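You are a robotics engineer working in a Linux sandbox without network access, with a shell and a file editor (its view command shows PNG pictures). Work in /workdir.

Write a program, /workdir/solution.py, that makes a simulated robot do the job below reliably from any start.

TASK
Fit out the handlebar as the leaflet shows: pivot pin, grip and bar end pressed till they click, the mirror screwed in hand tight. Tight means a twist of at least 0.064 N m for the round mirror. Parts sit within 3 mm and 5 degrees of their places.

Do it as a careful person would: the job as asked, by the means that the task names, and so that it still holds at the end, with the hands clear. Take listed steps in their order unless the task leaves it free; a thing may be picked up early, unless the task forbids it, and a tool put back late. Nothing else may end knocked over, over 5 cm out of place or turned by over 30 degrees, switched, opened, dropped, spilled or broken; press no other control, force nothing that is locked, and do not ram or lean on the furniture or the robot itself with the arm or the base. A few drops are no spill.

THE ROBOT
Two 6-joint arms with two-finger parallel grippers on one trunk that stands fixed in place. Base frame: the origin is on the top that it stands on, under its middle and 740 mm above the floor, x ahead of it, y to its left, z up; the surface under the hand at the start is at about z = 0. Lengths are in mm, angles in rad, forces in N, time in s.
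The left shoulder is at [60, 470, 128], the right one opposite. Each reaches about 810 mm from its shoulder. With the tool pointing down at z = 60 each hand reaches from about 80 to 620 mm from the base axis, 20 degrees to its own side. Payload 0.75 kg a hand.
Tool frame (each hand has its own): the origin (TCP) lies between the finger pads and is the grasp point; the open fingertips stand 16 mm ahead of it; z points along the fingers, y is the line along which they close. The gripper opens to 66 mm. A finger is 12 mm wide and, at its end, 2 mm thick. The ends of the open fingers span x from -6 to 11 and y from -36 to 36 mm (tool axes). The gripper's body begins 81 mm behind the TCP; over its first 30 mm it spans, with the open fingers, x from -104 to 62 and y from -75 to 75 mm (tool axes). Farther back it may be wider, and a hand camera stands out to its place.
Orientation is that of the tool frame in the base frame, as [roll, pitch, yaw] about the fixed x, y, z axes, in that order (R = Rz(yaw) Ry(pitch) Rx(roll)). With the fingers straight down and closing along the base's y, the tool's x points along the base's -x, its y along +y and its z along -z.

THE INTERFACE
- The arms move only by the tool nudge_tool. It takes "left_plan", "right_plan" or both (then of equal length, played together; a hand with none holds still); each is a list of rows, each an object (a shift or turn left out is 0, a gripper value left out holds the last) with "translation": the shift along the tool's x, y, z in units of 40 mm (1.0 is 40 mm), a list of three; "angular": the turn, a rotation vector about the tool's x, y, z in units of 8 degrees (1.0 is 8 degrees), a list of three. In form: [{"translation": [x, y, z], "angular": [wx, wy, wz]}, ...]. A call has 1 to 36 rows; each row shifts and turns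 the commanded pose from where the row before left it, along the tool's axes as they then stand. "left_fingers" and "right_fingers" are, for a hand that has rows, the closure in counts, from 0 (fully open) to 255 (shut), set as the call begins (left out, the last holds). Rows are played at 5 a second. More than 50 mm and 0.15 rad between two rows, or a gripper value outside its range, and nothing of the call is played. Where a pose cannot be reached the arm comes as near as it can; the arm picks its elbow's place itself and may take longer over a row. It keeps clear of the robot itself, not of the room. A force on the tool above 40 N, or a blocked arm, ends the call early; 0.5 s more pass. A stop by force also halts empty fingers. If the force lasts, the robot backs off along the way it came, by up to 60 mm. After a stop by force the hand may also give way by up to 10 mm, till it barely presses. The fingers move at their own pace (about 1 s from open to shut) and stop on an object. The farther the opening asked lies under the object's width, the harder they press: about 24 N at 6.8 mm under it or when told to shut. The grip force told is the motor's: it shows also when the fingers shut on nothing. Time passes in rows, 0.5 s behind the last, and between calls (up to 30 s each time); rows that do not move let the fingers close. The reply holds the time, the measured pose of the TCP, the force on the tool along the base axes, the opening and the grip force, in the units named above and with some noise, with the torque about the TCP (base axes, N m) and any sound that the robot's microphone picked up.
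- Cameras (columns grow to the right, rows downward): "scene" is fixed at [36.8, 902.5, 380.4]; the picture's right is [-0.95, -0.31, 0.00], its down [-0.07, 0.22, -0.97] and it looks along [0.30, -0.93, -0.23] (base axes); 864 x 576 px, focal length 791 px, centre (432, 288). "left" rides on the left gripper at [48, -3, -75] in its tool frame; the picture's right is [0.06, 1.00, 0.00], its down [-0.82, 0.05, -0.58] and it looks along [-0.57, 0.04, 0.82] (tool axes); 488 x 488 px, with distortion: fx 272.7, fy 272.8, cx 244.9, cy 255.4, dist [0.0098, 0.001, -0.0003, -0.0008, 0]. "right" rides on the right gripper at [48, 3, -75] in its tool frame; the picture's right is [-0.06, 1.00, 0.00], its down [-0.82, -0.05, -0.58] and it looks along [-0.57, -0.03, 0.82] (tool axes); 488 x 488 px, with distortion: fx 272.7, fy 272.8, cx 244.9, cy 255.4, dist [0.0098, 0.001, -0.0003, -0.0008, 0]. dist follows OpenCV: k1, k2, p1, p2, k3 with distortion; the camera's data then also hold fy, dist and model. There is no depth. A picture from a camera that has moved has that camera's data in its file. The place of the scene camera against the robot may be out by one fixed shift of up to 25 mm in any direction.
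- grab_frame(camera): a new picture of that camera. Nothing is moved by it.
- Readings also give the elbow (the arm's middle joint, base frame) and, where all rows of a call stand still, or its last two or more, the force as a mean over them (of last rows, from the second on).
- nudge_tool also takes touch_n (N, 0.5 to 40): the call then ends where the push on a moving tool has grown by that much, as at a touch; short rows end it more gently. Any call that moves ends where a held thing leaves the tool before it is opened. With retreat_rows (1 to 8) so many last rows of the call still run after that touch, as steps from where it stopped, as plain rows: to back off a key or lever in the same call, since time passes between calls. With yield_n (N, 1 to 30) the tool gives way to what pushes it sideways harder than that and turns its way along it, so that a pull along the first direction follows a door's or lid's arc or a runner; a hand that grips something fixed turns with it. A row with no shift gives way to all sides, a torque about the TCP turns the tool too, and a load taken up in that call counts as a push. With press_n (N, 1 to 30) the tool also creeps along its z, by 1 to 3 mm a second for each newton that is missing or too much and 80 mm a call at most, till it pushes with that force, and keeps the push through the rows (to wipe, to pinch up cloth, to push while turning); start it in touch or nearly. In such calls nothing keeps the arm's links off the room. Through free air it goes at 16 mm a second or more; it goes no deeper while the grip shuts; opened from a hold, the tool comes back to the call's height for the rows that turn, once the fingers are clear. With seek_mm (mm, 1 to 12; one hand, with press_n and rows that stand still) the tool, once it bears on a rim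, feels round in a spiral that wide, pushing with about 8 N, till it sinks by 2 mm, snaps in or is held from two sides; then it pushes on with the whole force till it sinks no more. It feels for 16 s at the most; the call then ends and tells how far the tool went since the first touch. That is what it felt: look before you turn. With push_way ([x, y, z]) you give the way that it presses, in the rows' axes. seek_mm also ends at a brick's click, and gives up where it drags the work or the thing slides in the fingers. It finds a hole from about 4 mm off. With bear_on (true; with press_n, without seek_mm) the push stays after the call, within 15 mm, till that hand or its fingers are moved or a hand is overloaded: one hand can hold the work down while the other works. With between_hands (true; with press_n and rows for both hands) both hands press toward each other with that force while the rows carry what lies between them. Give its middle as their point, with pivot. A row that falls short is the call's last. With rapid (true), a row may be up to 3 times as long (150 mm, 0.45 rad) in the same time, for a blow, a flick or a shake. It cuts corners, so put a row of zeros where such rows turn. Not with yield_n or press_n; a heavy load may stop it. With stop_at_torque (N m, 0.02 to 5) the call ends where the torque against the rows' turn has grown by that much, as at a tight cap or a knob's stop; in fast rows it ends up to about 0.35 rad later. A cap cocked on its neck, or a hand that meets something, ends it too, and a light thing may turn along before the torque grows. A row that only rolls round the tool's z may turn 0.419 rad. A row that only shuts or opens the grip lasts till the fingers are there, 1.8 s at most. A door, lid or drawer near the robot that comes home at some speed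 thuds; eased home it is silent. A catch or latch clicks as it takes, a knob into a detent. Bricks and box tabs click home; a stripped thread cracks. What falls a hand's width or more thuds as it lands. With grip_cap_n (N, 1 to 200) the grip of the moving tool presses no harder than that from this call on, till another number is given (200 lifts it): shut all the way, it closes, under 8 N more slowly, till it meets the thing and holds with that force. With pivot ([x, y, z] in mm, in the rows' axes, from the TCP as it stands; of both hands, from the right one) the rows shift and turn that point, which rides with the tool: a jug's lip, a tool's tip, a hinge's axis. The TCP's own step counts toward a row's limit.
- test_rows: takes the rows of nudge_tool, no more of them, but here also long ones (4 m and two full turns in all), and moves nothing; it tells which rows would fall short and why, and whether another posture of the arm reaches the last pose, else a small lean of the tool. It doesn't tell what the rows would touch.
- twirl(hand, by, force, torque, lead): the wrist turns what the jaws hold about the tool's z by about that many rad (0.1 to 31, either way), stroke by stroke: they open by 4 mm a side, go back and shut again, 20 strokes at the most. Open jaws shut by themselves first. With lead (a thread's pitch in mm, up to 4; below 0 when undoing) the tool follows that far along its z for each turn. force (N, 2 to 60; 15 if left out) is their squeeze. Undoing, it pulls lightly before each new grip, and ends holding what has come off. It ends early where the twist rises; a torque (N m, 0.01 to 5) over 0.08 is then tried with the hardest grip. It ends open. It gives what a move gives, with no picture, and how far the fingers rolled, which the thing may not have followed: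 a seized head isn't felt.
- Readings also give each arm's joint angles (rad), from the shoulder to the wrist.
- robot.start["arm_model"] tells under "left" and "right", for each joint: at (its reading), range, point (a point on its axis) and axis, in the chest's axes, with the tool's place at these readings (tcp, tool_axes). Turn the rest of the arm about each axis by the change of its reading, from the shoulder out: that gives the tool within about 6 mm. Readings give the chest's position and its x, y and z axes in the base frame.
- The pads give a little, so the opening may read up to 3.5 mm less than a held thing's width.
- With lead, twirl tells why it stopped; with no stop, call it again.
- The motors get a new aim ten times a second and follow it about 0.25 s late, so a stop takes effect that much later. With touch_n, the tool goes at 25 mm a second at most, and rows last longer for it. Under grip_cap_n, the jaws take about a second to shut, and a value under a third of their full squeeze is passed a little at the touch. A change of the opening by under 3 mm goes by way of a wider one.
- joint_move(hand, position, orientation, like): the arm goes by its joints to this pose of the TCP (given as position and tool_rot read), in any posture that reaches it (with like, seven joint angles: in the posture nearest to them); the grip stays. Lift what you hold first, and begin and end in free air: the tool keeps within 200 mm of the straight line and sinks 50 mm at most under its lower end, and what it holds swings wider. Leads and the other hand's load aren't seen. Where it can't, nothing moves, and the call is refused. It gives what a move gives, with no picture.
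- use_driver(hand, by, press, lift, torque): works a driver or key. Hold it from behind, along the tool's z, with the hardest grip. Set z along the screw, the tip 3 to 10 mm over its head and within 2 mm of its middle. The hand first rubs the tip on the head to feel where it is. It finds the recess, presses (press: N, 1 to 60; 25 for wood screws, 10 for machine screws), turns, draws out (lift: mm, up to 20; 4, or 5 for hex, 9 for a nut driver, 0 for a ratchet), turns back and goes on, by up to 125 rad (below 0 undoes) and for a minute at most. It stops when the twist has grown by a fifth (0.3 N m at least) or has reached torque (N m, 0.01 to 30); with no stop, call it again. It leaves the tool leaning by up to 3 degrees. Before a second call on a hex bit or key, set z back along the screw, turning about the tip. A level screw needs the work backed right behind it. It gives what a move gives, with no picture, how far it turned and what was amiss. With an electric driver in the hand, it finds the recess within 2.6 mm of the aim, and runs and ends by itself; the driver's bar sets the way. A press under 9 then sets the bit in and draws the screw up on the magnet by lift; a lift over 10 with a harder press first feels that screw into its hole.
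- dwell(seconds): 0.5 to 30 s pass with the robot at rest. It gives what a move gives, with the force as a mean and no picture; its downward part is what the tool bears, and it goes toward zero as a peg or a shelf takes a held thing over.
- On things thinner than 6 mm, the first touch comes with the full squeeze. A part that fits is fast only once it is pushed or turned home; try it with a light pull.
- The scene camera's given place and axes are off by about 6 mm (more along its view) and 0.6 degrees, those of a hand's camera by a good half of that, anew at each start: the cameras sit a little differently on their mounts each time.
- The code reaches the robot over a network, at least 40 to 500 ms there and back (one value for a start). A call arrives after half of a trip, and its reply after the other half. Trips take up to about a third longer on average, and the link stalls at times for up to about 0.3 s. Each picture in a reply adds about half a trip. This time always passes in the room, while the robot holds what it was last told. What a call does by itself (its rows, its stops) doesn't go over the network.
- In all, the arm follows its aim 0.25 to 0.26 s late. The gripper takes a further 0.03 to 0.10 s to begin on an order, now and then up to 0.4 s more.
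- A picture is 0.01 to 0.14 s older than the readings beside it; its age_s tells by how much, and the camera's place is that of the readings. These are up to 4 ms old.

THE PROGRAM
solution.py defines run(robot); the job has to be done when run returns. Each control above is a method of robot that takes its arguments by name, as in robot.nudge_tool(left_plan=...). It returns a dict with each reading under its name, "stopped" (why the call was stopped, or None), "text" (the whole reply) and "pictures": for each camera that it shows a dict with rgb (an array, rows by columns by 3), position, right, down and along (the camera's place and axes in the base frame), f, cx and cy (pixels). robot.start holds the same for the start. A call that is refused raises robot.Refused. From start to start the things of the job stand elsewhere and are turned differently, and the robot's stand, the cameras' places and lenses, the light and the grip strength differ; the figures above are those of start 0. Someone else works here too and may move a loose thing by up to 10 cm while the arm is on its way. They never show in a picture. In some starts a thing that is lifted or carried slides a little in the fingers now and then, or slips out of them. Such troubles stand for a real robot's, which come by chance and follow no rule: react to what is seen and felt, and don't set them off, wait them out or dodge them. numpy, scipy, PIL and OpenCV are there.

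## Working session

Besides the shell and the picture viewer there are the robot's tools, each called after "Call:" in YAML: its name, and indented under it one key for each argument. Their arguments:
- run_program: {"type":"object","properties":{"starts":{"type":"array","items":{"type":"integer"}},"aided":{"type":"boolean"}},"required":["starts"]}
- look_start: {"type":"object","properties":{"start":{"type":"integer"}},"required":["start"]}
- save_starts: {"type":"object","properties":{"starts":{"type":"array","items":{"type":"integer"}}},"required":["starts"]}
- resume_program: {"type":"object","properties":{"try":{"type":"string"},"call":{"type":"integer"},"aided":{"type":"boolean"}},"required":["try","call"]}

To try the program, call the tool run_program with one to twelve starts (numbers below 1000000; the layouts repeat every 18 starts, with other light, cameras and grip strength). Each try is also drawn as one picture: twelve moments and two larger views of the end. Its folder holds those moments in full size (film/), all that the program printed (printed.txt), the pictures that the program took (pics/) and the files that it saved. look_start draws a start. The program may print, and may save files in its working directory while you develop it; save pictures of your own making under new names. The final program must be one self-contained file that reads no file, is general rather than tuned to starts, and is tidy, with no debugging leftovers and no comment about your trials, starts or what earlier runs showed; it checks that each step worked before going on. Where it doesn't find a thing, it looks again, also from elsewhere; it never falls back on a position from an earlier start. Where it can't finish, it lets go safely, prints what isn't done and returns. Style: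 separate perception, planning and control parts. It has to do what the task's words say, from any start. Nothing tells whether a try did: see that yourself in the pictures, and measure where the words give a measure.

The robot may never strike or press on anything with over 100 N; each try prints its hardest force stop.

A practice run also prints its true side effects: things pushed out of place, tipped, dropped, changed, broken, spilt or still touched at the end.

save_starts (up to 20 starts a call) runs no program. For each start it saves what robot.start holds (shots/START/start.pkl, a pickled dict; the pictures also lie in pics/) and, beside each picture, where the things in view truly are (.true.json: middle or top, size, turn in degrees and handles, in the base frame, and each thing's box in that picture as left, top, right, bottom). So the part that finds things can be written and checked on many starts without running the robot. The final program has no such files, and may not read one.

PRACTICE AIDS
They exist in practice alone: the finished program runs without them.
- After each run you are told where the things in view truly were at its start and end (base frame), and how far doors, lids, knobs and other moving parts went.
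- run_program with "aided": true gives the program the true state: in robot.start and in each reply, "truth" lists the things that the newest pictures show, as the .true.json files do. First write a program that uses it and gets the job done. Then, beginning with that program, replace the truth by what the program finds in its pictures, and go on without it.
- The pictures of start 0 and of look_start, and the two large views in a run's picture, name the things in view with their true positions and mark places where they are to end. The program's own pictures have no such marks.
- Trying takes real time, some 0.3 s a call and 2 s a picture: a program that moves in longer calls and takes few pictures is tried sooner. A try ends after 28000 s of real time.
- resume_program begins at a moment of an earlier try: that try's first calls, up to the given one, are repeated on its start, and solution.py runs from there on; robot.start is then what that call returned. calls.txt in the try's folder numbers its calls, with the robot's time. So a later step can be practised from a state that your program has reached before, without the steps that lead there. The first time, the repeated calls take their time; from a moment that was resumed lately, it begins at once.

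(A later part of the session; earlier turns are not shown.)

```bash
cd /workdir; cat src/c_vision.py src/d_world.py
```

```text
# ======================================================================================
# Perception: pictures and the fitting of shapes to their edges
# ======================================================================================

# Ranges of log(red / green), log(blue / green) and log(brightness / the mat's) for each paint.
MAT_COLOUR = np.array([95.0, 126.0, 109.0])
PAINTS = {"mat": [(-0.33, -0.2), (-0.19, -0.08), (-0.7, 0.2)],
          "navy": [(-0.32, -0.15), (0.11, 0.3), (-1.1, 0.2)],
          "blue": [(-0.5, -0.12), (0.24, 0.6), (-1.0, 0.5)],
          "red": [(0.5, 1.15), (-0.15, 0.0), (-0.7, 0.3)],
          "yellow": [(0.0, 0.25), (-1.5, -0.6), (-0.3, 0.6)],
          "mint": [(-0.47, -0.32), (-0.17, -0.08), (0.15, 0.6)],
          "brass": [(-0.12, 0.08), (-0.42, -0.24), (-0.6, 0.6)],
          "wood": [(0.13, 0.23), (-0.42, -0.22), (-0.9, 0.45)],
          "cream": [(-0.03, 0.05), (-0.11, 0.03), (0.2, 0.9)],
          "board": [(-0.01, 0.05), (-0.13, -0.04), (0.0, 0.8)],
          "paper": [(-0.03, 0.04), (-0.05, 0.05), (0.3, 0.95)],
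          "steel": [(-0.07, 0.01), (-0.045, 0.05), (-0.3, 0.9)],
          "black": [(-0.12, 0.05), (-0.08, 0.1), (-3.0, -0.2)]}
PAINT_SLACK = (0.04, 0.04, 0.12)
TELLING_PAINTS = ("blue", "red", "brass", "black", "cream")
WIDTH_BIAS, SHIFT_BIAS = 0.4, 0.2       # pixels


def paint_odds(colours, paint):
    """How well balanced colours agree with a paint, from 0 to 1."""
    red, green, blue = (np.log(colours[..., i] + 8) for i in range(3))
    values = red - green, blue - green, np.log((colours.mean(axis=-1) + 8) / (MAT_COLOUR.mean() + 8))
    excess = sum(((value - np.clip(value, *limits)) / slack) ** 2
                 for value, limits, slack in zip(values, PAINTS[paint], PAINT_SLACK))
    return np.exp(-0.5 * excess).astype(np.float32)


def colour_balance(picture):
    """The gains that give the green mat its standard colour."""
    colours = cv2.blur(picture["rgb"], (5, 5))[::3, ::3].reshape(-1, 3).astype(float)
    red, green, blue = colours.T
    mat = colours[(green > 1.15 * red) & (green > 1.08 * blue) & (green > 40)]
    if len(mat) < 300:
        return np.ones(3)
    return MAT_COLOUR / np.median(mat[mat[:, 1] >= np.median(mat[:, 1])], axis=0)


def edge_field(image, floor):
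    """The doubled angle of the gradient of an image with channels, saturating with contrast."""
    gx, gy = (np.atleast_3d(cv2.Sobel(image, -1, dx, 1 - dx, scale=0.125)) for dx in (1, 0))
    xx, yy, xy = (gx * gx).sum(2), (gy * gy).sum(2), (gx * gy).sum(2)
    return np.dstack([xx - yy, 2 * xy]) / (xx + yy + floor)[..., None]


def hidden_from(eye, points, covers, grow=1.2):
    """Which points lie behind one of the covering solids."""
    result = np.zeros(len(points), bool)
    for shape, where in covers:
        back = inverse(where)
        local_eye, local = place(back, eye), place(back, points)
        for piece in shape:
            if piece.paint:
                result |= piece.hides(local_eye, local, grow)
    return result


class View:
    """One picture, the pose of its camera in the base frame, and what hides parts of it."""

    def __init__(self, picture, camera, covers=(), balance=(1, 1, 1)):
        self.rgb = picture["rgb"].astype(np.float32) * np.float32(balance)
        self.smooth = cv2.GaussianBlur(self.rgb, (0, 0), 0.7)
        self.focal = np.array([picture["f"], picture.get("fy", picture["f"])])
        self.middle = np.array([picture["cx"], picture["cy"]]) - 0.5
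        self.lens = np.array(picture.get("dist", np.zeros(5)), float)
        self.size = np.array(self.rgb.shape[1::-1])
        self.camera, self.covers = camera, list(covers)
        self._directions, self._paints = {}, {}

    def project(self, points):
        """Pixels of points given in the camera's frame."""
        depth = np.maximum(points[..., 2], 5.0)
        x, y = np.clip(points[..., 0] / depth, -3, 3), np.clip(points[..., 1] / depth, -3, 3)
        k1, k2, p1, p2, k3 = self.lens
        r2 = np.minimum(x * x + y * y, 2.0)
        gain = 1 + r2 * (k1 + r2 * (k2 + r2 * k3))
        bent = [x * gain + 2 * p1 * x * y + p2 * (r2 + 2 * x * x),
                y * gain + 2 * p2 * x * y + p1 * (r2 + 2 * y * y)]
        return np.stack(bent, axis=-1) * self.focal + self.middle

    def pixels(self, points):
        return self.project(place(inverse(self.camera), points))

    def rays(self, pixels):
        """Directions in the base frame through pixels."""
        matrix = np.array([[self.focal[0], 0, self.middle[0]], [0, self.focal[1], self.middle[1]], EZ])
        flat = cv2.undistortPoints(np.asarray(pixels, float).reshape(-1, 1, 2), matrix, self.lens)[:, 0]
        return np.c_[flat, np.ones(len(flat))] @ self.camera[:3, :3].T

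    def on_level(self, pixels, z):
        rays, eye = self.rays(pixels), self.camera[:3, 3]
        return eye + rays * ((z - eye[2]) / np.minimum(rays[:, 2], -0.02))[:, None]

    def inside(self, pixels, margin=3):
        return np.all((pixels > margin) & (pixels < self.size - 1 - margin), axis=-1)

    def hidden(self, points):
        return hidden_from(self.camera[:3, 3], points, self.covers)

    @staticmethod
    def sample(image, pixels):
        pixels = pixels.astype(np.float32)
        return cv2.remap(image, pixels[..., 0], pixels[..., 1], cv2.INTER_LINEAR,
                         borderMode=cv2.BORDER_CONSTANT)

    def painted(self, paint):
        if paint not in self._paints:
            self._paints[paint] = paint_odds(self.smooth, paint)
        return self._paints[paint]

    def directions(self, blur):
        if not self._directions:
            self._directions[0] = edge_field(np.log(cv2.GaussianBlur(self.rgb, (0, 0), 1.0) + 25), 0.003)
        if blur not in self._directions:
            self._directions[blur] = cv2.GaussianBlur(self._directions[0], (0, 0), blur)
        return self._directions[blur]


@dataclass
class Outline:
    """Points on the visible edges of a shape, in the shape's frame."""
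    points: np.ndarray
    tangents: np.ndarray
    trust: np.ndarray
    piece: np.ndarray
    source: np.ndarray

    def __getitem__(self, index):
        return Outline(*(values[index] for values in vars(self).values()))

    def __len__(self):
        return len(self.points)


def outline(shape, where, view, spacing=4.0):
    """Samples the edges of a shape that a view shows, about every so many pixels."""
    to_camera = inverse(view.camera) @ where
    eye = inverse(to_camera)[:3, 3]
    rows = [np.zeros((0, 11))]
    for index, piece in enumerate(shape):
        if not piece.trust:
            continue
        first, second = (faces[:, :3] @ eye + faces[:, 3] > 0 for faces in (piece.first, piece.second))
        ends = piece.ends[(first != second) | (piece.crease & first)]
        if not len(ends):
            continue
        start, end = piece.points[ends[:, 0]], piece.points[ends[:, 1]]
        sight = (start + end) / 2 - eye
        lengths = np.linalg.norm(np.cross(end - start, sight), axis=1) / np.sum(sight ** 2, axis=1)
        marks = np.cumsum(lengths) * view.focal[0]
        step = min(spacing, marks[-1] / 12)
        at = np.arange(step / 2, marks[-1], step)
        edge = np.searchsorted(marks, at)
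        share = 1 - (marks[edge] - at) / (lengths[edge] * view.focal[0])
        along = (end - start)[edge]
        rows.append(np.c_[start[edge] + along * share[:, None], along / np.linalg.norm(along, axis=1)[:, None],
                          np.full(len(at), piece.trust), np.full(len(at), index), ends[edge], share])
    rows = np.vstack(rows)
    found = Outline(rows[:, :3], rows[:, 3:6], rows[:, 6], rows[:, 7].astype(int), rows[:, 8:])
    local = place(to_camera, found.points)
    found = found[(local[:, 2] > 20) & view.inside(view.project(local))]
    seen = ~view.hidden(place(where, found.points))
    sight = eye - found.points
    lifted = found.points + 0.3 * sight / np.linalg.norm(sight, axis=1)[:, None]
    for index, piece in enumerate(shape):
        if piece.paint:
            seen &= ~piece.hides(eye, lifted, -0.1) | (found.piece == index)
    return found[seen]


def edge_normals(view, to_camera, edges):
    pixels = view.project(place(to_camera, edges.points))
    along = view.project(place(to_camera, edges.points + 0.1 * edges.tangents)) - pixels
    along /= np.linalg.norm(along, axis=1)[:, None] + 1e-9
    return pixels, np.c_[-along[:, 1], along[:, 0]]


def inward_signs(shape, view, to_camera, edges, pixels, normals):
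    """1 where a sample's normal points into its piece, else -1."""
    middles = view.project(place(to_camera, [piece.centre for piece in shape]))[edges.piece]
    return np.sign(np.sum((middles - pixels) * normals, axis=1))


def edge_peaks(view, pixels, normals, reach):
    """Offsets and strengths of the colour edges on a short line across each sample."""
    offsets = np.arange(-reach - 1, reach + 1.01, 0.5)
    line = pixels[:, None] + normals[:, None] * offsets[:, None]
    along = np.c_[normals[:, 1], -normals[:, 0]][:, None]
    profile = sum(view.sample(view.smooth, line + along * side) for side in (-1.3, 0, 1.3)) / 3
    slope = np.linalg.norm(profile[:, 3:] - profile[:, :-3], axis=2) / 1.5
    level = (profile[:, 3:] + profile[:, :-3]).mean(axis=2) / 2 + 25
    before, middle, after = slope[:, :-2], slope[:, 1:-1], slope[:, 2:]
    peak = (middle > before) & (middle >= after)
    fine = 0.25 * (before - after) / np.minimum(before - 2 * middle + after, -1e-6)
    contrast = (middle / level[:, 1:-1]) ** 2
    strength = np.where(peak, contrast / (contrast + 0.06 ** 2), 0)
    best = np.argsort(-strength, axis=1)[:, :4]
    where = offsets[1:-4] + 0.75 + np.clip(fine, -0.5, 0.5)
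    return np.take_along_axis(where, best, 1), np.take_along_axis(strength, best, 1)


@dataclass
class Fit:
    """A fitted pose, its covariance in its own axes, and how well the picture bears it out."""
    pose: np.ndarray
    covariance: np.ndarray
    support: float = 0.0
    count: int = 0
    searched: bool = False      # whether it was picked from a wide field, where chance matches are likelier
    taken: bool = False


def field_scores(view, edges, poses, blur):
    """How well the edge field follows an outline at each of many poses."""
    to_camera = inverse(view.camera) @ poses
    turns = to_camera[:, :3, :3].transpose(0, 2, 1)
    local = edges.points @ turns + to_camera[:, None, :3, 3]
    heading = edges.tangents @ turns
    tx, ty = (heading[..., i] * local[..., 2] - heading[..., 2] * local[..., i] for i in (0, 1))
    seen = view.sample(view.directions(blur), view.project(local))
    match = (seen[..., 0] * (ty * ty - tx * tx) - seen[..., 1] * 2 * tx * ty) / (tx * tx + ty * ty + 1e-9)
    return match @ edges.trust / edges.trust.sum()


def step_poses(steps):
    poses = np.tile(np.eye(4), (len(steps), 1, 1))
    poses[:, :3, :3], poses[:, :3, 3] = Rotation.from_rotvec(steps[:, 3:]).as_matrix(), steps[:, :3]
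    return poses


def search_pose(shape, view, guess, covariance):
    """Coarse alignment: a population of poses drawn round the guess closes in on the edge field."""
    edges = outline(shape, guess, view, 6.0)
    if len(edges) < 8:
        return guess
    edges = edges[::len(edges) // 200 + 1]
    random, weights = np.random.default_rng(0), np.linalg.inv(covariance)
    elite = np.zeros((1, 6))
    steps = random.multivariate_normal(np.zeros(6), covariance, 1500, method="cholesky")
    for blur, scale in ((3, 0.5), (3, 0.35), (2, 0.25), (2, 0.15), (1, 0.1), (1, 0.05), (1, 0)):
        steps = np.vstack([elite, steps])
        scores = field_scores(view, edges, guess @ step_poses(steps), blur)
        scores -= 0.002 * np.sum(steps @ weights * steps, axis=1)
        elite = steps[np.argsort(-scores)[:25]]
        around = 0.3 * np.cov(elite.T) + 0.5 * scale ** 2 * covariance + 1e-9 * covariance
        steps = np.repeat(elite, 16, 0) + random.multivariate_normal(np.zeros(6), around, 400, method="eigh")
    return guess @ step_pose(elite[0])


def match_edges(shape, view, where, reach):
    """The outline at a pose, the nearby edges, and how each sample moves with the pose."""
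    edges = outline(shape, where, view)
    to_camera = inverse(view.camera) @ where
    pixels, normals = edge_normals(view, to_camera, edges)
    if len(edges) < 8:
        return None
    moved = [view.project(place(to_camera, edges.points + 0.01 * axis)) - pixels for axis in np.eye(3)]
    pull = np.stack([np.sum(step * normals, axis=1) for step in moved], axis=1) / 0.01
    offsets, strengths = edge_peaks(view, pixels, normals, reach)
    inward = inward_signs(shape, view, to_camera, edges, pixels, normals)
    for index, piece in enumerate(shape):
        own = edges.piece == index
        if piece.paint in TELLING_PAINTS and own.any():
            inner = pixels[own, None] + normals[own, None] * (offsets[own] + 1.8 * inward[own, None])[..., None]
            strengths[own] *= 0.2 + 0.8 * view.sample(view.painted(piece.paint), inner)
    return edges, np.c_[pull, np.cross(edges.points, pull), edge_biases(edges, inward, normals)], offsets, strengths


def soft_match(offsets, strengths, expected, width):
    """Each sample's most likely edge offset and the belief in it."""
    misses = offsets - expected[:, None]
    odds = strengths * np.exp(-0.5 * (misses / width) ** 2)
    total = odds.sum(axis=1)
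    return np.sum(odds * offsets, axis=1) / (total + 1e-9), total / (total + 0.25)


def edge_biases(edges, inward, normals):
    """How each sample moves if its piece shows a little wider or shifted, as light and blur make it."""
    own = edges.piece[:, None] == np.unique(edges.piece)
    return np.hstack([own * (WIDTH_BIAS * inward[:, None]), *(own * (SHIFT_BIAS * normals[:, [i]]) for i in (0, 1))])


def fit_pose(shape, view, guess, covariance, start=None):
    """Fits a shape to a view, given a guess with that covariance; with no start, one is searched for."""
    where = search_pose(shape, view, guess, covariance) if start is None else start
    for reach, widths in ((6, (2.5, 2, 1.5, 1.2)), (4, (1.2, 1, 0.8)), (3, (0.8, 0.7, 0.7))):
        matches = match_edges(shape, view, where, reach)
        if matches is None:
            return Fit(guess, covariance)
        edges, slopes, offsets, strengths = matches
        prior, step, back = np.eye(slopes.shape[1]), np.zeros(slopes.shape[1]), np.zeros(slopes.shape[1])
        prior[:6, :6], back[:6] = np.linalg.inv(covariance), step_between(where, guess)
        for width in widths:
            target, belief = soft_match(offsets, strengths, slopes @ step, width)
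            weighted = slopes.T * (belief * edges.trust / (width + 0.3) ** 2)
            posterior = np.linalg.inv(weighted @ slopes + prior)
            step = posterior @ (weighted @ target + prior @ back)
        where = where @ step_pose(step[:6])
    return Fit(where, posterior[:6, :6], np.average(belief, weights=edges.trust) / 0.8, len(edges))


def best_fit(shape, view, guess, covariance):
    """Fits from the guess, and also by a search where the guess may be some pixels off."""
    fit = fit_pose(shape, view, guess, covariance, guess)
    corners = np.vstack([piece.points[::len(piece.points) // 4] for piece in shape])
    pixels = view.pixels(place(guess, corners))
    shown = view.inside(pixels, -50)
    if not shown.any():
        return fit
    moved = [view.pixels(place(guess @ step_pose(step), corners[shown])) for step in np.linalg.cholesky(covariance).T]
    doubt = np.sqrt(np.sum(np.square(moved - pixels[shown]), axis=(0, 2))).mean()
    if doubt > 2.5 or (doubt > 1 and fit.support < 0.7):
        other = fit_pose(shape, view, guess, covariance)
        if other.support > fit.support + 0.01:
            fit = other
    fit.searched = doubt > 8
    return fit


# ======================================================================================
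# Perception: one Kalman filter for the poses of all things and the errors of both arms
# ======================================================================================

STANDING = (0.05, 0.02)     # height (mm) and tilt (degrees) of what stands flat on the table
GOOD_SUPPORT = 0.5


def flat_spread(across, yaw_deg):
    return spread([across, across, STANDING[0]], [STANDING[1], STANDING[1], yaw_deg])


def reading_pose(reply, side):
    return pose(reply[side + "_position"], Rotation.from_euler("xyz", reply[side + "_tool_rot"]).as_matrix())


class Body:
    """A thing whose pose is estimated: in the base frame, on another body or in a hand."""

    def __init__(self, kind, cells):
        self.kind, self.cells = kind, cells
        self.parent = self.local = None

    @property
    def known(self):
        return self.local is not None

    @property
    def pose(self):
        return self.local if self.parent is None else self.parent.pose @ self.local

    def sensitivity(self, size):
        """How the pose, in its own axes, follows the filter's state."""
        rows = np.zeros((6, size)) if self.parent is None else carrier(self.local) @ self.parent.sensitivity(size)
        rows[:, self.cells] += np.eye(6)
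        return rows

    def correct(self, change):
        if self.known:
            self.local = self.local @ step_pose(change[self.cells])


class Arm:
    """An arm's readings, and a linear model of where its tool truly is.

    The last six terms are what the model leaves over near the posture of the latest picture.
    """
    TERMS = 36
    REMAINDER = np.diag([0.9, 0.9, 0.9, 0.004, 0.004, 0.004])
    REMAINDER_RANGE = 0.6

    def __init__(self, side, cells, start):
        self.side, self.cells, self.terms = side, cells, np.zeros(self.TERMS)
        self.anchor = np.zeros(6)
        self.take(start)
        picture = start["pictures"][side]
        axes = Rotation.from_matrix(np.c_[picture["right"], picture["down"], picture["along"]])
        self.mount = inverse(self.reading) @ pose(picture["position"], axes.as_matrix())
        self.mount_support = 0.0
        self.balance = colour_balance(picture)

    def take(self, reply):
        self.reading = reading_pose(reply, self.side)
        self.joints = solve_joints(self.side, self.reading)
        self.width = reply[self.side + "_gripper_width"]
        self.force = np.array(reply[self.side + "_wrist_force"])
        self.torque = np.array(reply[self.side + "_torque"])
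        self._model = self.model(self.reading)

    def nearness(self, joints):
        return np.exp(-np.linalg.norm(joints - self.anchor) / self.REMAINDER_RANGE)

    def model(self, reading):
        """Shift and turn of the tool (base axes) for each term: offsets, sag, gains, mounting."""
        joints, turn, position = solve_joints(self.side, reading), reading[:3, :3], reading[:3, 3]
        motion = jacobian(self.side, joints)
        weight = jacobian(self.side, joints, position - 110 * turn[:, 2])[2]
        travel = joints - (-np.sign(SHOULDERS[self.side][1]), 0.4, 1.2, 0, 1.4, 0)
        return np.hstack([motion * 0.03, motion * weight * 1e-4, motion * travel * 0.02,
                          carrier(pose(position - (300, 0, 100))) * (3, 3, 3, 0.02, 0.02, 0.02),
                          np.kron(np.eye(2), turn) * (1, 1, 1, 0.01, 0.01, 0.01),
                          self.REMAINDER * self.nearness(joints)])

    @property
    def pose(self):
        error = self._model @ self.terms
        return pose(self.reading[:3, 3] + error[:3], rotation(error[3:]) @ self.reading[:3, :3])

    def reading_for(self, tool):
        """What the arm has to read for its tool to be truly at a pose."""
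        reading = tool
        for _ in range(4):
            error = self.model(reading) @ self.terms
            reading = pose(tool[:3, 3] - error[:3], rotation(-error[3:]) @ tool[:3, :3])
        return reading

    def sensitivity(self, size):
        rows = np.zeros((6, size))
        rows[:, self.cells] = np.kron(np.eye(2), self.pose[:3, :3].T) @ self._model
        return rows

    def correct(self, change):
        self.terms = self.terms + change[self.cells]

    def move_anchor(self, covariance):
        """Lets the remainder fade by the way that the arm has come since the last picture."""
        kept = self.nearness(self.joints)
        cells = np.arange(self.cells.stop - 6, self.cells.stop)
        self.terms[-6:] *= kept
        covariance[cells] *= kept
        covariance[:, cells] *= kept
        covariance[cells, cells] += 1 - kept ** 2
        self.anchor = self.joints
        self._model = self.model(self.reading)

    def find_mount(self, picture):
        """Sets the camera's place on the hand by the outline of the open fingers."""
        view = View(picture, self.mount, balance=self.balance)
        fit = fit_pose(gripper_shape(round(self.width)), view, np.eye(4), spread(3, 0.25))
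        if fit.support > self.mount_support + 0.1:
            self.mount, self.mount_support = inverse(fit.pose) @ self.mount, fit.support

    def solids(self):
        return arm_solids(self.side, self.pose, self.width)


class World:
    """Everything that is believed about the room."""

    def __init__(self, start):
        self.arms = {side: Arm(side, slice(i * Arm.TERMS, (i + 1) * Arm.TERMS), start)
                     for i, side in enumerate(SHOULDERS)}
        first = 2 * Arm.TERMS
        kinds = (STUB, LEVER_BOARD, GRIP_BOARD, LEAFLET, STAND) + PARTS
        self.bodies = {kind: Body(kind, slice(first + 6 * i, first + 6 * i + 6)) for i, kind in enumerate(kinds)}
        self.covariance = np.eye(first + 6 * len(kinds))
        self.put(STAND, np.eye(4), flat_spread(1, 1))
        for side, arm in self.arms.items():
            arm.find_mount(start["pictures"][side])

    def __getitem__(self, kind):
        return self.bodies[kind]

    def put(self, kind, where, covariance, parent=None):
        """Starts a body's estimate anew at a pose in the base frame."""
        body = self[kind]
        body.parent, body.local = parent, where if parent is None else inverse(parent.pose) @ where
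        self.covariance[body.cells] = self.covariance[:, body.cells] = 0
        self.covariance[body.cells, body.cells] = covariance

    def forget(self, kind):
        self[kind].parent = self[kind].local = None

    def loosen(self, kind, covariance):
        """Allows for a body having moved."""
        cells = self[kind].cells
        self.covariance[cells, cells] += covariance

    def solids(self, without=()):
        return [(kind.shape, body.pose) for kind, body in self.bodies.items() if body.known and kind not in without]

    def view(self, side, picture):
        for arm in self.arms.values():
            arm.move_anchor(self.covariance)
        arm = self.arms[side]
        return self.aim(View(picture, None, balance=arm.balance), side)

    def aim(self, view, side, *without):
        """Gives a view the newest estimate of its camera and of all that may hide a thing."""
        arm = self.arms[side]
        view.camera = arm.pose @ arm.mount
        view.covers = self.solids((*without, STAND)) + arm.solids()[:1] + self.arms[OTHER[side]].solids()
        return view

    def doubt(self, side, kind):
        """How a body's pose, as a camera sees it, follows the state, and its covariance."""
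        arm, body, size = self.arms[side], self[kind], len(self.covariance)
        rows = body.sensitivity(size) - carrier(inverse(arm.pose) @ body.pose) @ arm.sensitivity(size)
        middle = shift(*np.mean([piece.centre for piece in kind.shape], axis=0))
        sight = place(inverse(body.pose @ middle), place(arm.pose, arm.mount[:3, 3]))
        blur = spread(0.0005 * np.linalg.norm(sight), 0.08)
        blur[:3, :3] += 0.002 ** 2 * np.outer(sight, sight)
        return rows, rows @ self.covariance @ rows.T + carried(blur, inverse(middle))

    def observe(self, view, side, kind, start=None):
        """Fits a known body to a view; a fit that the picture bears out updates the filter."""
        rows, expected = self.doubt(side, kind)
        given = kind.shape, self.aim(view, side, kind), self[kind].pose, expected
        fit = best_fit(*given) if start is None else fit_pose(*given, start)
        large = kind not in PARTS
        fit.taken = fit.support >= GOOD_SUPPORT + 0.17 * (large and fit.searched) and fit.count >= (40 if large else 14)
        if fit.taken:
            gain = self.covariance @ rows.T @ np.linalg.inv(expected)
            change = gain @ step_between(self[kind].pose, fit.pose)
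            self.covariance -= gain @ (expected - fit.covariance) @ gain.T
            self.covariance = (self.covariance + self.covariance.T) / 2
            for item in (*self.arms.values(), *self.bodies.values()):
                item.correct(change)
        return fit
```

```bash
cd /workdir; cat src/e_detect.py src/g_control.py
```

```text
# ======================================================================================
# Perception: finding things whose place is not known
# ======================================================================================

WEAK_MERIT, FAIR_MERIT, SURE_MERIT = 0.33, 0.48, 0.6
BENCH = np.array([[20.0, -600], [650, 600]])
SLABS = [kind.shape[0] for kind in (STUB, LEVER_BOARD, GRIP_BOARD)]        # what a part may lie on


@dataclass(eq=False)
class Rest:
    """A way in which a thing may lie: its pose over a spot on the table, and how loosely that holds."""
    pose: np.ndarray
    level: float                # the height at which most of its outline lies
    height_doubt: float = STANDING[0]
    tilt_doubt: float = STANDING[1]
    swing: float = np.pi        # how far it may be turned either way; 0 where a turn does not show

    def covariance(self, across, yaw_deg):
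        doubts = spread([across, across, self.height_doubt], [self.tilt_doubt, self.tilt_doubt, yaw_deg])
        return carried(doubts, self.pose)


def lying(height, turn=np.eye(4), centre=(0, 0, 0), height_doubt=6.0, tilt_doubt=5.0):
    return Rest(shift(z=height) @ turn @ shift(*-np.array(centre)), height, height_doubt, tilt_doubt)


def upright(height, level, turn=np.eye(4)):
    return Rest(shift(z=height + BOARD_TOP / 2) @ turn, level + BOARD_TOP / 2, BOARD_TOP / 2, 0.5, swing=0)


RESTS = {STUB: [Rest(np.eye(4), 14)], LEVER_BOARD: [Rest(np.eye(4), BOARD_TOP)],
         GRIP_BOARD: [Rest(np.eye(4), BOARD_TOP)], LEAFLET: [Rest(np.eye(4), 5, swing=0.6)],
         LEVER: [lying(15, spin(EX, flip), (73, 14, 0), 8, 9) for flip in (0, np.pi)],
         PIN: [upright(16.5, 29), lying(9, spin(EY, 84 * DEG)), upright(16.5, 8, spin(EX, np.pi))],
         RING: [upright(2.5, 4, spin(EY, -np.pi / 2)), lying(26)],
         TUBE: [lying(23), upright(59.5, 5, spin(EY, -np.pi / 2))],
         GRIP: [lying(27), upright(59, 5, spin(EY, -np.pi / 2))],
         PLUG: [lying(22), upright(28, 18, spin(EY, np.pi / 2))],
         MIRROR: [lying(11, spin(EX, side * np.pi / 2), (0, 0, 90)) for side in (-1, 1)]}


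@functools.lru_cache(maxsize=None)
def appearance(kind):
    """A thing's shape with the parts that belong on it."""
    return kind.shape + [Piece(place(where, piece.points), piece.paint, piece.trust, piece.crease.any())
                         for part, (board, where) in HOLDERS.items() if board is kind for piece in part.shape]


@functools.lru_cache(maxsize=None)
def slices(kind, rest):
    """The outline from above and the paint of each piece that lies near a rest's level, lowest first."""
    if kind is LEAFLET:
        return [(np.array([[0, -210], [40, -210], [40, 210], [0, 210]]), "paper")]
    found = []
    for piece in appearance(kind):
        points = place(rest.pose, piece.points)
        low, high = points[:, 2].min(), points[:, 2].max()
        if piece.paint and low < rest.level + 12 and (high < rest.level + 60 or not rest.swing):
            found.append((high, points[ConvexHull(points[:, :2]).vertices, :2], piece.paint))
    return [entry[1:] for entry in sorted(found, key=lambda entry: entry[0])]


def template(outlines, yaw, scale, half):
    """Kernels that answer to a top view: one for each paint, and two for its outline."""
    paints = sorted({paint for _, paint in outlines})
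    labels = np.zeros((2 * half + 1,) * 2, np.uint8)
    for corners, paint in outlines:
        pixels = corners @ rotation(EZ * yaw)[:2, :2].T / scale + half
        cv2.fillConvexPoly(labels, np.round(pixels * 16).astype(np.int32), paints.index(paint) + 1, shift=4)
    kernels, disc = {}, cv2.getStructuringElement(cv2.MORPH_ELLIPSE, (9, 9))
    for index, paint in enumerate(paints):
        mask = (labels == index + 1).astype(np.float32)
        inner, halo = mask - cv2.erode(mask, disc), cv2.dilate(mask, disc) - mask
        kernels[paint] = inner - halo * inner.sum() / max(halo.sum(), 1)
    total = sum(np.maximum(kernel, 0).sum() for kernel in kernels.values())
    edges = edge_field(cv2.GaussianBlur((labels > 0).astype(np.float32), (0, 0), 0.6), 0.02)
    edges /= np.linalg.norm(edges, axis=2).sum()
    return {paint: kernel / total for paint, kernel in kernels.items()} | {0: edges[..., 0], 1: edges[..., 1]}


def level_maps(view, level, scale, paints, masks):
    """The picture laid out on a level, less what shows the masks: its corner, paint odds and edge field."""
    eye = view.camera[:3, 3]
    frame = view.on_level(np.array(list(itertools.product((0, 0.5, 1), repeat=2))) * view.size, level)[:, :2]
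    low = np.max([frame.min(0), eye[:2] - 1.3 * eye[2], BENCH[0]], axis=0)
    high = np.min([frame.max(0), eye[:2] + 1.3 * eye[2], BENCH[1]], axis=0)
    x, y = np.meshgrid(*(np.arange(a, max(a, b) + 9 * scale, scale) for a, b in zip(low, high)))
    points = np.dstack([x, y, np.full(x.shape, level)])
    pixels, ground = view.pixels(points), eye + (points[1::3, 1::3] - eye) * eye[2] / (eye[2] - level)
    masked = hidden_from(eye, ground.reshape(-1, 3), masks, 2.5).reshape(ground.shape[:2]).astype(np.float32)
    shown = (view.inside(pixels) * (cv2.resize(masked, x.shape[::-1]) < 0.3)).astype(np.float32)
    maps = {paint: (view.sample(view.painted(paint), pixels) - 0.5) * shown for paint in paints}
    edges = edge_field(np.log(view.sample(view.smooth, pixels) + 25), 0.003) * cv2.erode(shown, None)[..., None]
    edges = cv2.GaussianBlur(edges, (0, 0), 1.2)
    return low, maps | {0: edges[..., 0], 1: edges[..., 1]}


def proposals(view, kind, rest, count=4):
    """The best spots (score, flat pose) for a thing that lies in a certain way."""
    outlines = slices(kind, rest)
    radius = max(np.linalg.norm(corners, axis=1).max() for corners, _ in outlines)
    scale = np.clip(radius / 45, 1.2, 4)
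    masks = [([piece for piece in shape if kind not in PARTS or piece not in SLABS], where) for shape, where in view.covers]
    corner, maps = level_maps(view, rest.level, scale, {paint for _, paint in outlines}, masks)
    yaws = np.linspace(-rest.swing, rest.swing, int(0.5 * rest.swing * radius / scale) + 1, endpoint=False)
    half, (rows, columns) = int(radius / scale) + 6, maps[0].shape
    size = [fft.next_fast_len(max(length + half, 2 * half + 1), True) for length in (rows, columns)]
    spectra = {key: fft.rfft2(image, size) for key, image in maps.items()}
    scores = np.array([fft.irfft2(sum(spectra[key] * fft.rfft2(kernel[::-1, ::-1], size)
                                      for key, kernel in template(outlines, yaw, scale, half).items()), size)
                       for yaw in yaws])[:, half:half + rows, half:half + columns]
    found = []
    for _ in range(count):
        turn, row, column = np.unravel_index(scores.argmax(), scores.shape)
        found.append((scores.max(), flat_pose(*corner + scale * np.array([column, row]), yaws[turn])))
        alike = np.abs(wrap(yaws - yaws[turn])) < 35 * DEG
        scores[alike, max(row - 15, 0):row + 16, max(column - 15, 0):column + 16] = -1
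    return found


def likeness(shape, view, where):
    """How far a shape's paints show just inside its outline; each paint counts by the root of its share."""
    edges = outline(shape, where, view)
    if len(edges) < 8:
        return 0.0
    to_camera = inverse(view.camera) @ where
    pixels, normals = edge_normals(view, to_camera, edges)
    inner = pixels + 2 * normals * inward_signs(shape, view, to_camera, edges, pixels, normals)[:, None]
    paints = np.array([piece.paint or "" for piece in shape])[edges.piece]
    odds = [view.sample(view.painted(paint), inner[paints == paint][None])[0] for paint in set(paints) - {""}]
    return np.average([values.mean() for values in odds], weights=[len(values) ** 0.5 for values in odds])


@dataclass
class Sighting:
    merit: float
    view: View
    side: str
    rest: Rest
    spot: np.ndarray
    pose: np.ndarray


def sightings(world, view, side, kind):
    """The places in a view where a thing may be, the most likely first. The world's belief stays as it is."""
    found, arm, shape = [], world.arms[side], appearance(kind)
    world.aim(view, side, kind, *(part for part in PARTS if world[part].parent is world[kind]))
    bare = copy.copy(view)
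    bare.covers = []
    rows = arm.sensitivity(len(world.covariance))
    spots = [(score, spot, rest) for rest in RESTS[kind] for score, spot in proposals(view, kind, rest)]
    spots.sort(key=lambda entry: -entry[0])
    for score, spot, rest in spots[:6]:
        if score < max(0.3, 0.65 * spots[0][0]):
            break
        guess = spot @ rest.pose
        doubt = carried(rows @ world.covariance @ rows.T, inverse(arm.pose) @ guess) + rest.covariance(50, 30)
        pinned = np.linalg.inv(carried(spread([3.5, 3.5, 50], [45, 45, 3]), rest.pose))
        fit = fit_pose(shape, view, guess, np.linalg.inv(np.linalg.inv(doubt) + pinned))
        shown = min(1.5 * fit.count / max(len(outline(shape, fit.pose, bare)), 1), 1)
        merit = fit.support * shown * np.sqrt(likeness(shape, view, fit.pose) * min(score, 1))
        found.append(Sighting(merit, view, side, rest, spot, fit.pose))
    return sorted(found, key=lambda sighting: -sighting.merit)


def adopt(world, kind, sighting):
    """Starts the estimate of a thing at a sighting."""
    rest = sighting.rest
    world.put(kind, sighting.spot @ rest.pose, rest.covariance(50, 20 if rest.swing else 1))
    world.observe(sighting.view, sighting.side, kind, sighting.pose)
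    for part, (board, where) in HOLDERS.items():
        if board is kind and not world[part].known:
            world.put(part, world[kind].pose @ where, spread(1, 0.7), world[kind])


def recognise(world, views, kind):
    """Finds a large thing in wide views, or checks it. Gives the sides whose cameras have seen it."""
    body, seen = world[kind], set()
    if not body.known:
        found = [sighting for side, view in views.items() for sighting in sightings(world, view, side, kind)]
        best = max(found, key=lambda sighting: sighting.merit, default=None)
        if not best or best.merit < SURE_MERIT:
            return seen
        adopt(world, kind, best)
        seen.add(best.side)
    for side in set(views) - seen if kind is not LEAFLET else ():
        fit = world.observe(views[side], side, kind)
        found = sightings(world, views[side], side, kind) if not fit.taken and fit.count > 80 else []
        if found and found[0].merit >= FAIR_MERIT:
            step, expected = step_between(body.pose, found[0].pose), world.doubt(side, kind)[1]
            if step @ np.linalg.solve(expected + spread(4, 1.5), step) < 30:
                fit = world.observe(views[side], side, kind, found[0].pose)
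            elif found[0].merit >= SURE_MERIT:
                adopt(world, kind, found[0])
                fit.taken = True
        if fit.taken:
            seen.add(side)
    return seen


# ======================================================================================
# Control
# ======================================================================================

STIFFNESS = np.array([190.0, 300, 320, 70, 170, 16]) * 1000      # N mm / rad, for each joint
LANDING = 0.002                                                 # scatter of a joint that stick-slips to rest
MAX_ROWS = 36
FULL_GRIP = 200


class Setback(Exception):
    """Something did not go as meant; the step is to be looked at and tried again."""


def dead_band(side, joints):
    """The middle and the half width of the commands, less the reading, at which each joint stays put."""
    links = posture(side, joints)
    drop = jacobian(side, joints, links.tool[:3, 3] - 110 * links.tool[:3, 2])[2]
    elbow = UPPER_ARM * np.sin(joints[1] + ELBOW_OFFSET)
    upper = np.array([2.6, 1.8 - 0.019 * elbow, 0, 1.9, 3.2, 2.3])
    lower = np.array([-2.6, -25.6 + 0.015 * drop[1] - 0.072 * elbow, -12.7, -1.9, -3.6, -1.4])
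    return ((upper + lower) / 2 + drop * (0, 0, 0, 0.083, 0.047, 0)) / 1000, (upper - lower) / 2000


class Hand:
    """Moves one arm's tool to true poses, making up for sag and for the joints' friction."""

    def __init__(self, rig, side):
        self.rig, self.side, self.arm = rig, side, rig.world.arms[side]
        self.command, self.command_known = self.arm.reading, False
        self.lean = np.zeros(6)         # where in its dead band each joint's command stands, -1 to 1
        self.trim = np.zeros(6)

    @property
    def pose(self):
        return self.arm.pose

    def joints_for(self, tool):
        return solve_joints(self.side, self.arm.reading_for(tool))

    def aim(self, joints, force=(0, 0, 0)):
        """The command that brings the joints to these readings and pushes with a force there."""
        middle, half = dead_band(self.side, joints)
        push = jacobian(self.side, joints)[:3].T @ force / STIFFNESS
        return posture(self.side, joints + middle + self.trim + self.lean * half + push).tool

    def aims_along(self, path, force=(0, 0, 0)):
        aims, before = [], self.arm.joints
        for tool in path:
            joints = self.joints_for(tool)
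            self.lean = np.clip(self.lean + (joints - before) / LANDING, -1, 1)
            aims.append(self.aim(joints, force))
            before = joints
        return aims

    def rows(self, aims):
        """Relative rows that lead the command through these poses."""
        rows = []
        for aim in aims:
            step = step_between(self.command, aim)
            count = int(max(np.linalg.norm(step[:3]) / 48, np.linalg.norm(step[3:]) / 0.145)) + 1
            poses = [blend(self.command, aim, i / count) for i in range(count + 1)]
            for step in map(step_between, poses, poses[1:]):
                rows.append({"translation": (step[:3] / 40).tolist(), "angular": (step[3:] / (8 * DEG)).tolist()})
            self.command = aim
        return rows

    def lose_command(self):
        self.command, self.command_known = self.arm.reading, False
        self.lean[:] = 0

    def fix_command(self):
        """Rows are relative, so after a stop the command is set to a known pose again, in free air."""
        if not self.command_known:
            self.lean[:] = 0
            self.command, self.command_known = self.aim(self.arm.joints), True
            self.rig.call("joint_move", hand=self.side, position=self.command[:3, 3].tolist(),
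                          orientation=Rotation.from_matrix(self.command[:3, :3]).as_euler("xyz").tolist(),
                          like=list(self.rig.reply[self.side + "_joint angles"]))

    def rest(self, joints):
        """The command in the middle of the dead band, at which the arm neither creeps nor presses."""
        self.lean[:] = 0
        return self.aim(joints)

    def follow(self, path, pace=32.0, force=None, **options):
        """Runs along true poses, so many mm a row. With a force, it is still pushing at the end."""
        path = paced([self.pose, *path], pace)
        aims = self.aims_along(path, np.zeros(3) if force is None else force)
        aims.append(aims[-1])
        if force is None:
            aims.append(self.rest(self.joints_for(path[-1])))
        self.rig.play({self: aims}, **options)

    def travel(self, path):
        self.trim *= 0.5
        self.fix_command()
        self.follow(path)

    def line(self, goal, pace=12.0, **options):
        self.follow(straight_path(self.pose, goal, pace / 2), pace, **options)

    def relax(self):
        self.rig.play({self: [self.rest(self.arm.joints)]})

    def settle(self, goal, frame=None, within=0.7, turn=DEG, tries=4):
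        """Brings a frame on the tool to its goal in free air, by short pulses of the fewest joints."""
        frame = goal if frame is None else frame
        weights = np.kron(np.eye(2), frame[:3, :3].T) / np.r_[np.ones(3) * within, np.ones(3) * turn][:, None]
        for _ in range(tries):
            wanted = self.joints_for(goal) - self.arm.joints
            point = frame[:3, 3] - goal[:3, 3] + self.arm.reading[:3, 3]
            effect = weights @ jacobian(self.side, self.arm.joints, point)
            if np.abs(effect @ wanted).max() < 1:
                return True
            change = cheapest_change(effect, wanted)
            target = self.arm.joints + change
            self.lean = np.sign(change)
            self.rig.play({self: [self.aim(target)] * 2 + [self.rest(target)]})
            self.trim += np.clip(0.25 * (target - self.arm.joints), -0.001, 0.001) * (change != 0)
        return False

    def grip(self, width, cap=FULL_GRIP):
        counts = int(np.clip(round(255 * (1 - width / OPEN)), 0, 255))
        self.rig.play({self: [self.command]}, **{self.side + "_fingers": counts}, grip_cap_n=cap)


def cheapest_change(effect, wanted):
    """The joint steps that leave the least error, given that each joint that moves lands with scatter."""
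    best, miss = (np.inf, None), effect @ wanted
    for moved in itertools.product((False, True), repeat=6):
        moved, change = np.array(moved), np.zeros(6)
        if moved.any():
            change[moved] = np.linalg.lstsq(effect[:, moved], miss, rcond=None)[0]
            cost = np.sum((effect @ change - miss) ** 2) + LANDING ** 2 * np.sum(effect[:, moved] ** 2)
            best = min(best, (cost, change), key=lambda option: option[0])
    return best[1]


def paced(path, pace):
    """Poses about a pace apart along a path, closer together where it starts and ends."""
    steps = np.array(list(map(step_between, path, path[1:])))
    lengths = np.maximum(np.linalg.norm(steps[:, :3], axis=1), 200 * np.linalg.norm(steps[:, 3:], axis=1)) + 1e-6
    marks = np.cumsum(lengths)
    count = int(marks[-1] / pace) + 1
    shares = np.r_[0.5, np.ones(count - 1), 0.5] if count > 1 else np.ones(1)
    at = np.cumsum(shares) / shares.sum() * marks[-1]
    index = np.minimum(np.searchsorted(marks, at), len(marks) - 1)
    return [path[i] @ step_pose(steps[i] * (1 - (marks[i] - mark) / lengths[i])) for i, mark in zip(index, at)]


class Rig:
    """The link to the robot. Every reply goes to the world's estimate."""

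    def __init__(self, robot):
        self.robot, self.reply = robot, robot.start
        self.world = World(robot.start)
        self.hands = {side: Hand(self, side) for side in SHOULDERS}
        self.heard = ""

    def call(self, control, **arguments):
        try:
            self.reply = getattr(self.robot, control)(**arguments)
        except self.robot.Refused as refusal:
            for hand in self.hands.values():
                hand.lose_command()
            raise Setback(f"the robot refused a move ({refusal})") from refusal
        for arm in self.world.arms.values():
            arm.take(self.reply)
        self.heard += str(self.reply.get("heard") or "")
        return self.reply

    def play(self, aims, **options):
        """Leads the commands of one hand or both through their poses."""
        plans = {hand: hand.rows(poses) for hand, poses in aims.items()}
        count = max(map(len, plans.values()))
        for first in range(0, count, MAX_ROWS):
            rows = {hand.side + "_plan": (plan + [{"translation": [0, 0, 0]}] * count)[first:min(first + MAX_ROWS, count)]
                    for hand, plan in plans.items()}
            reply = self.call("nudge_tool", **rows, **options)
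            if reply["stopped"] or "out of reach" in reply["text"]:
                for hand in plans:
                    hand.lose_command()
                raise Setback(f"a move ended early ({reply['stopped'] or 'out of reach'})")

    def pictures(self, *sides):
        """New views, taken with the arms at rest and freshly read."""
        self.call("dwell", seconds=0.5)
        taken = [self.robot.grab_frame(camera=side)["pictures"][side] for side in sides]
        return {side: self.world.view(side, picture) for side, picture in zip(sides, taken)}
```

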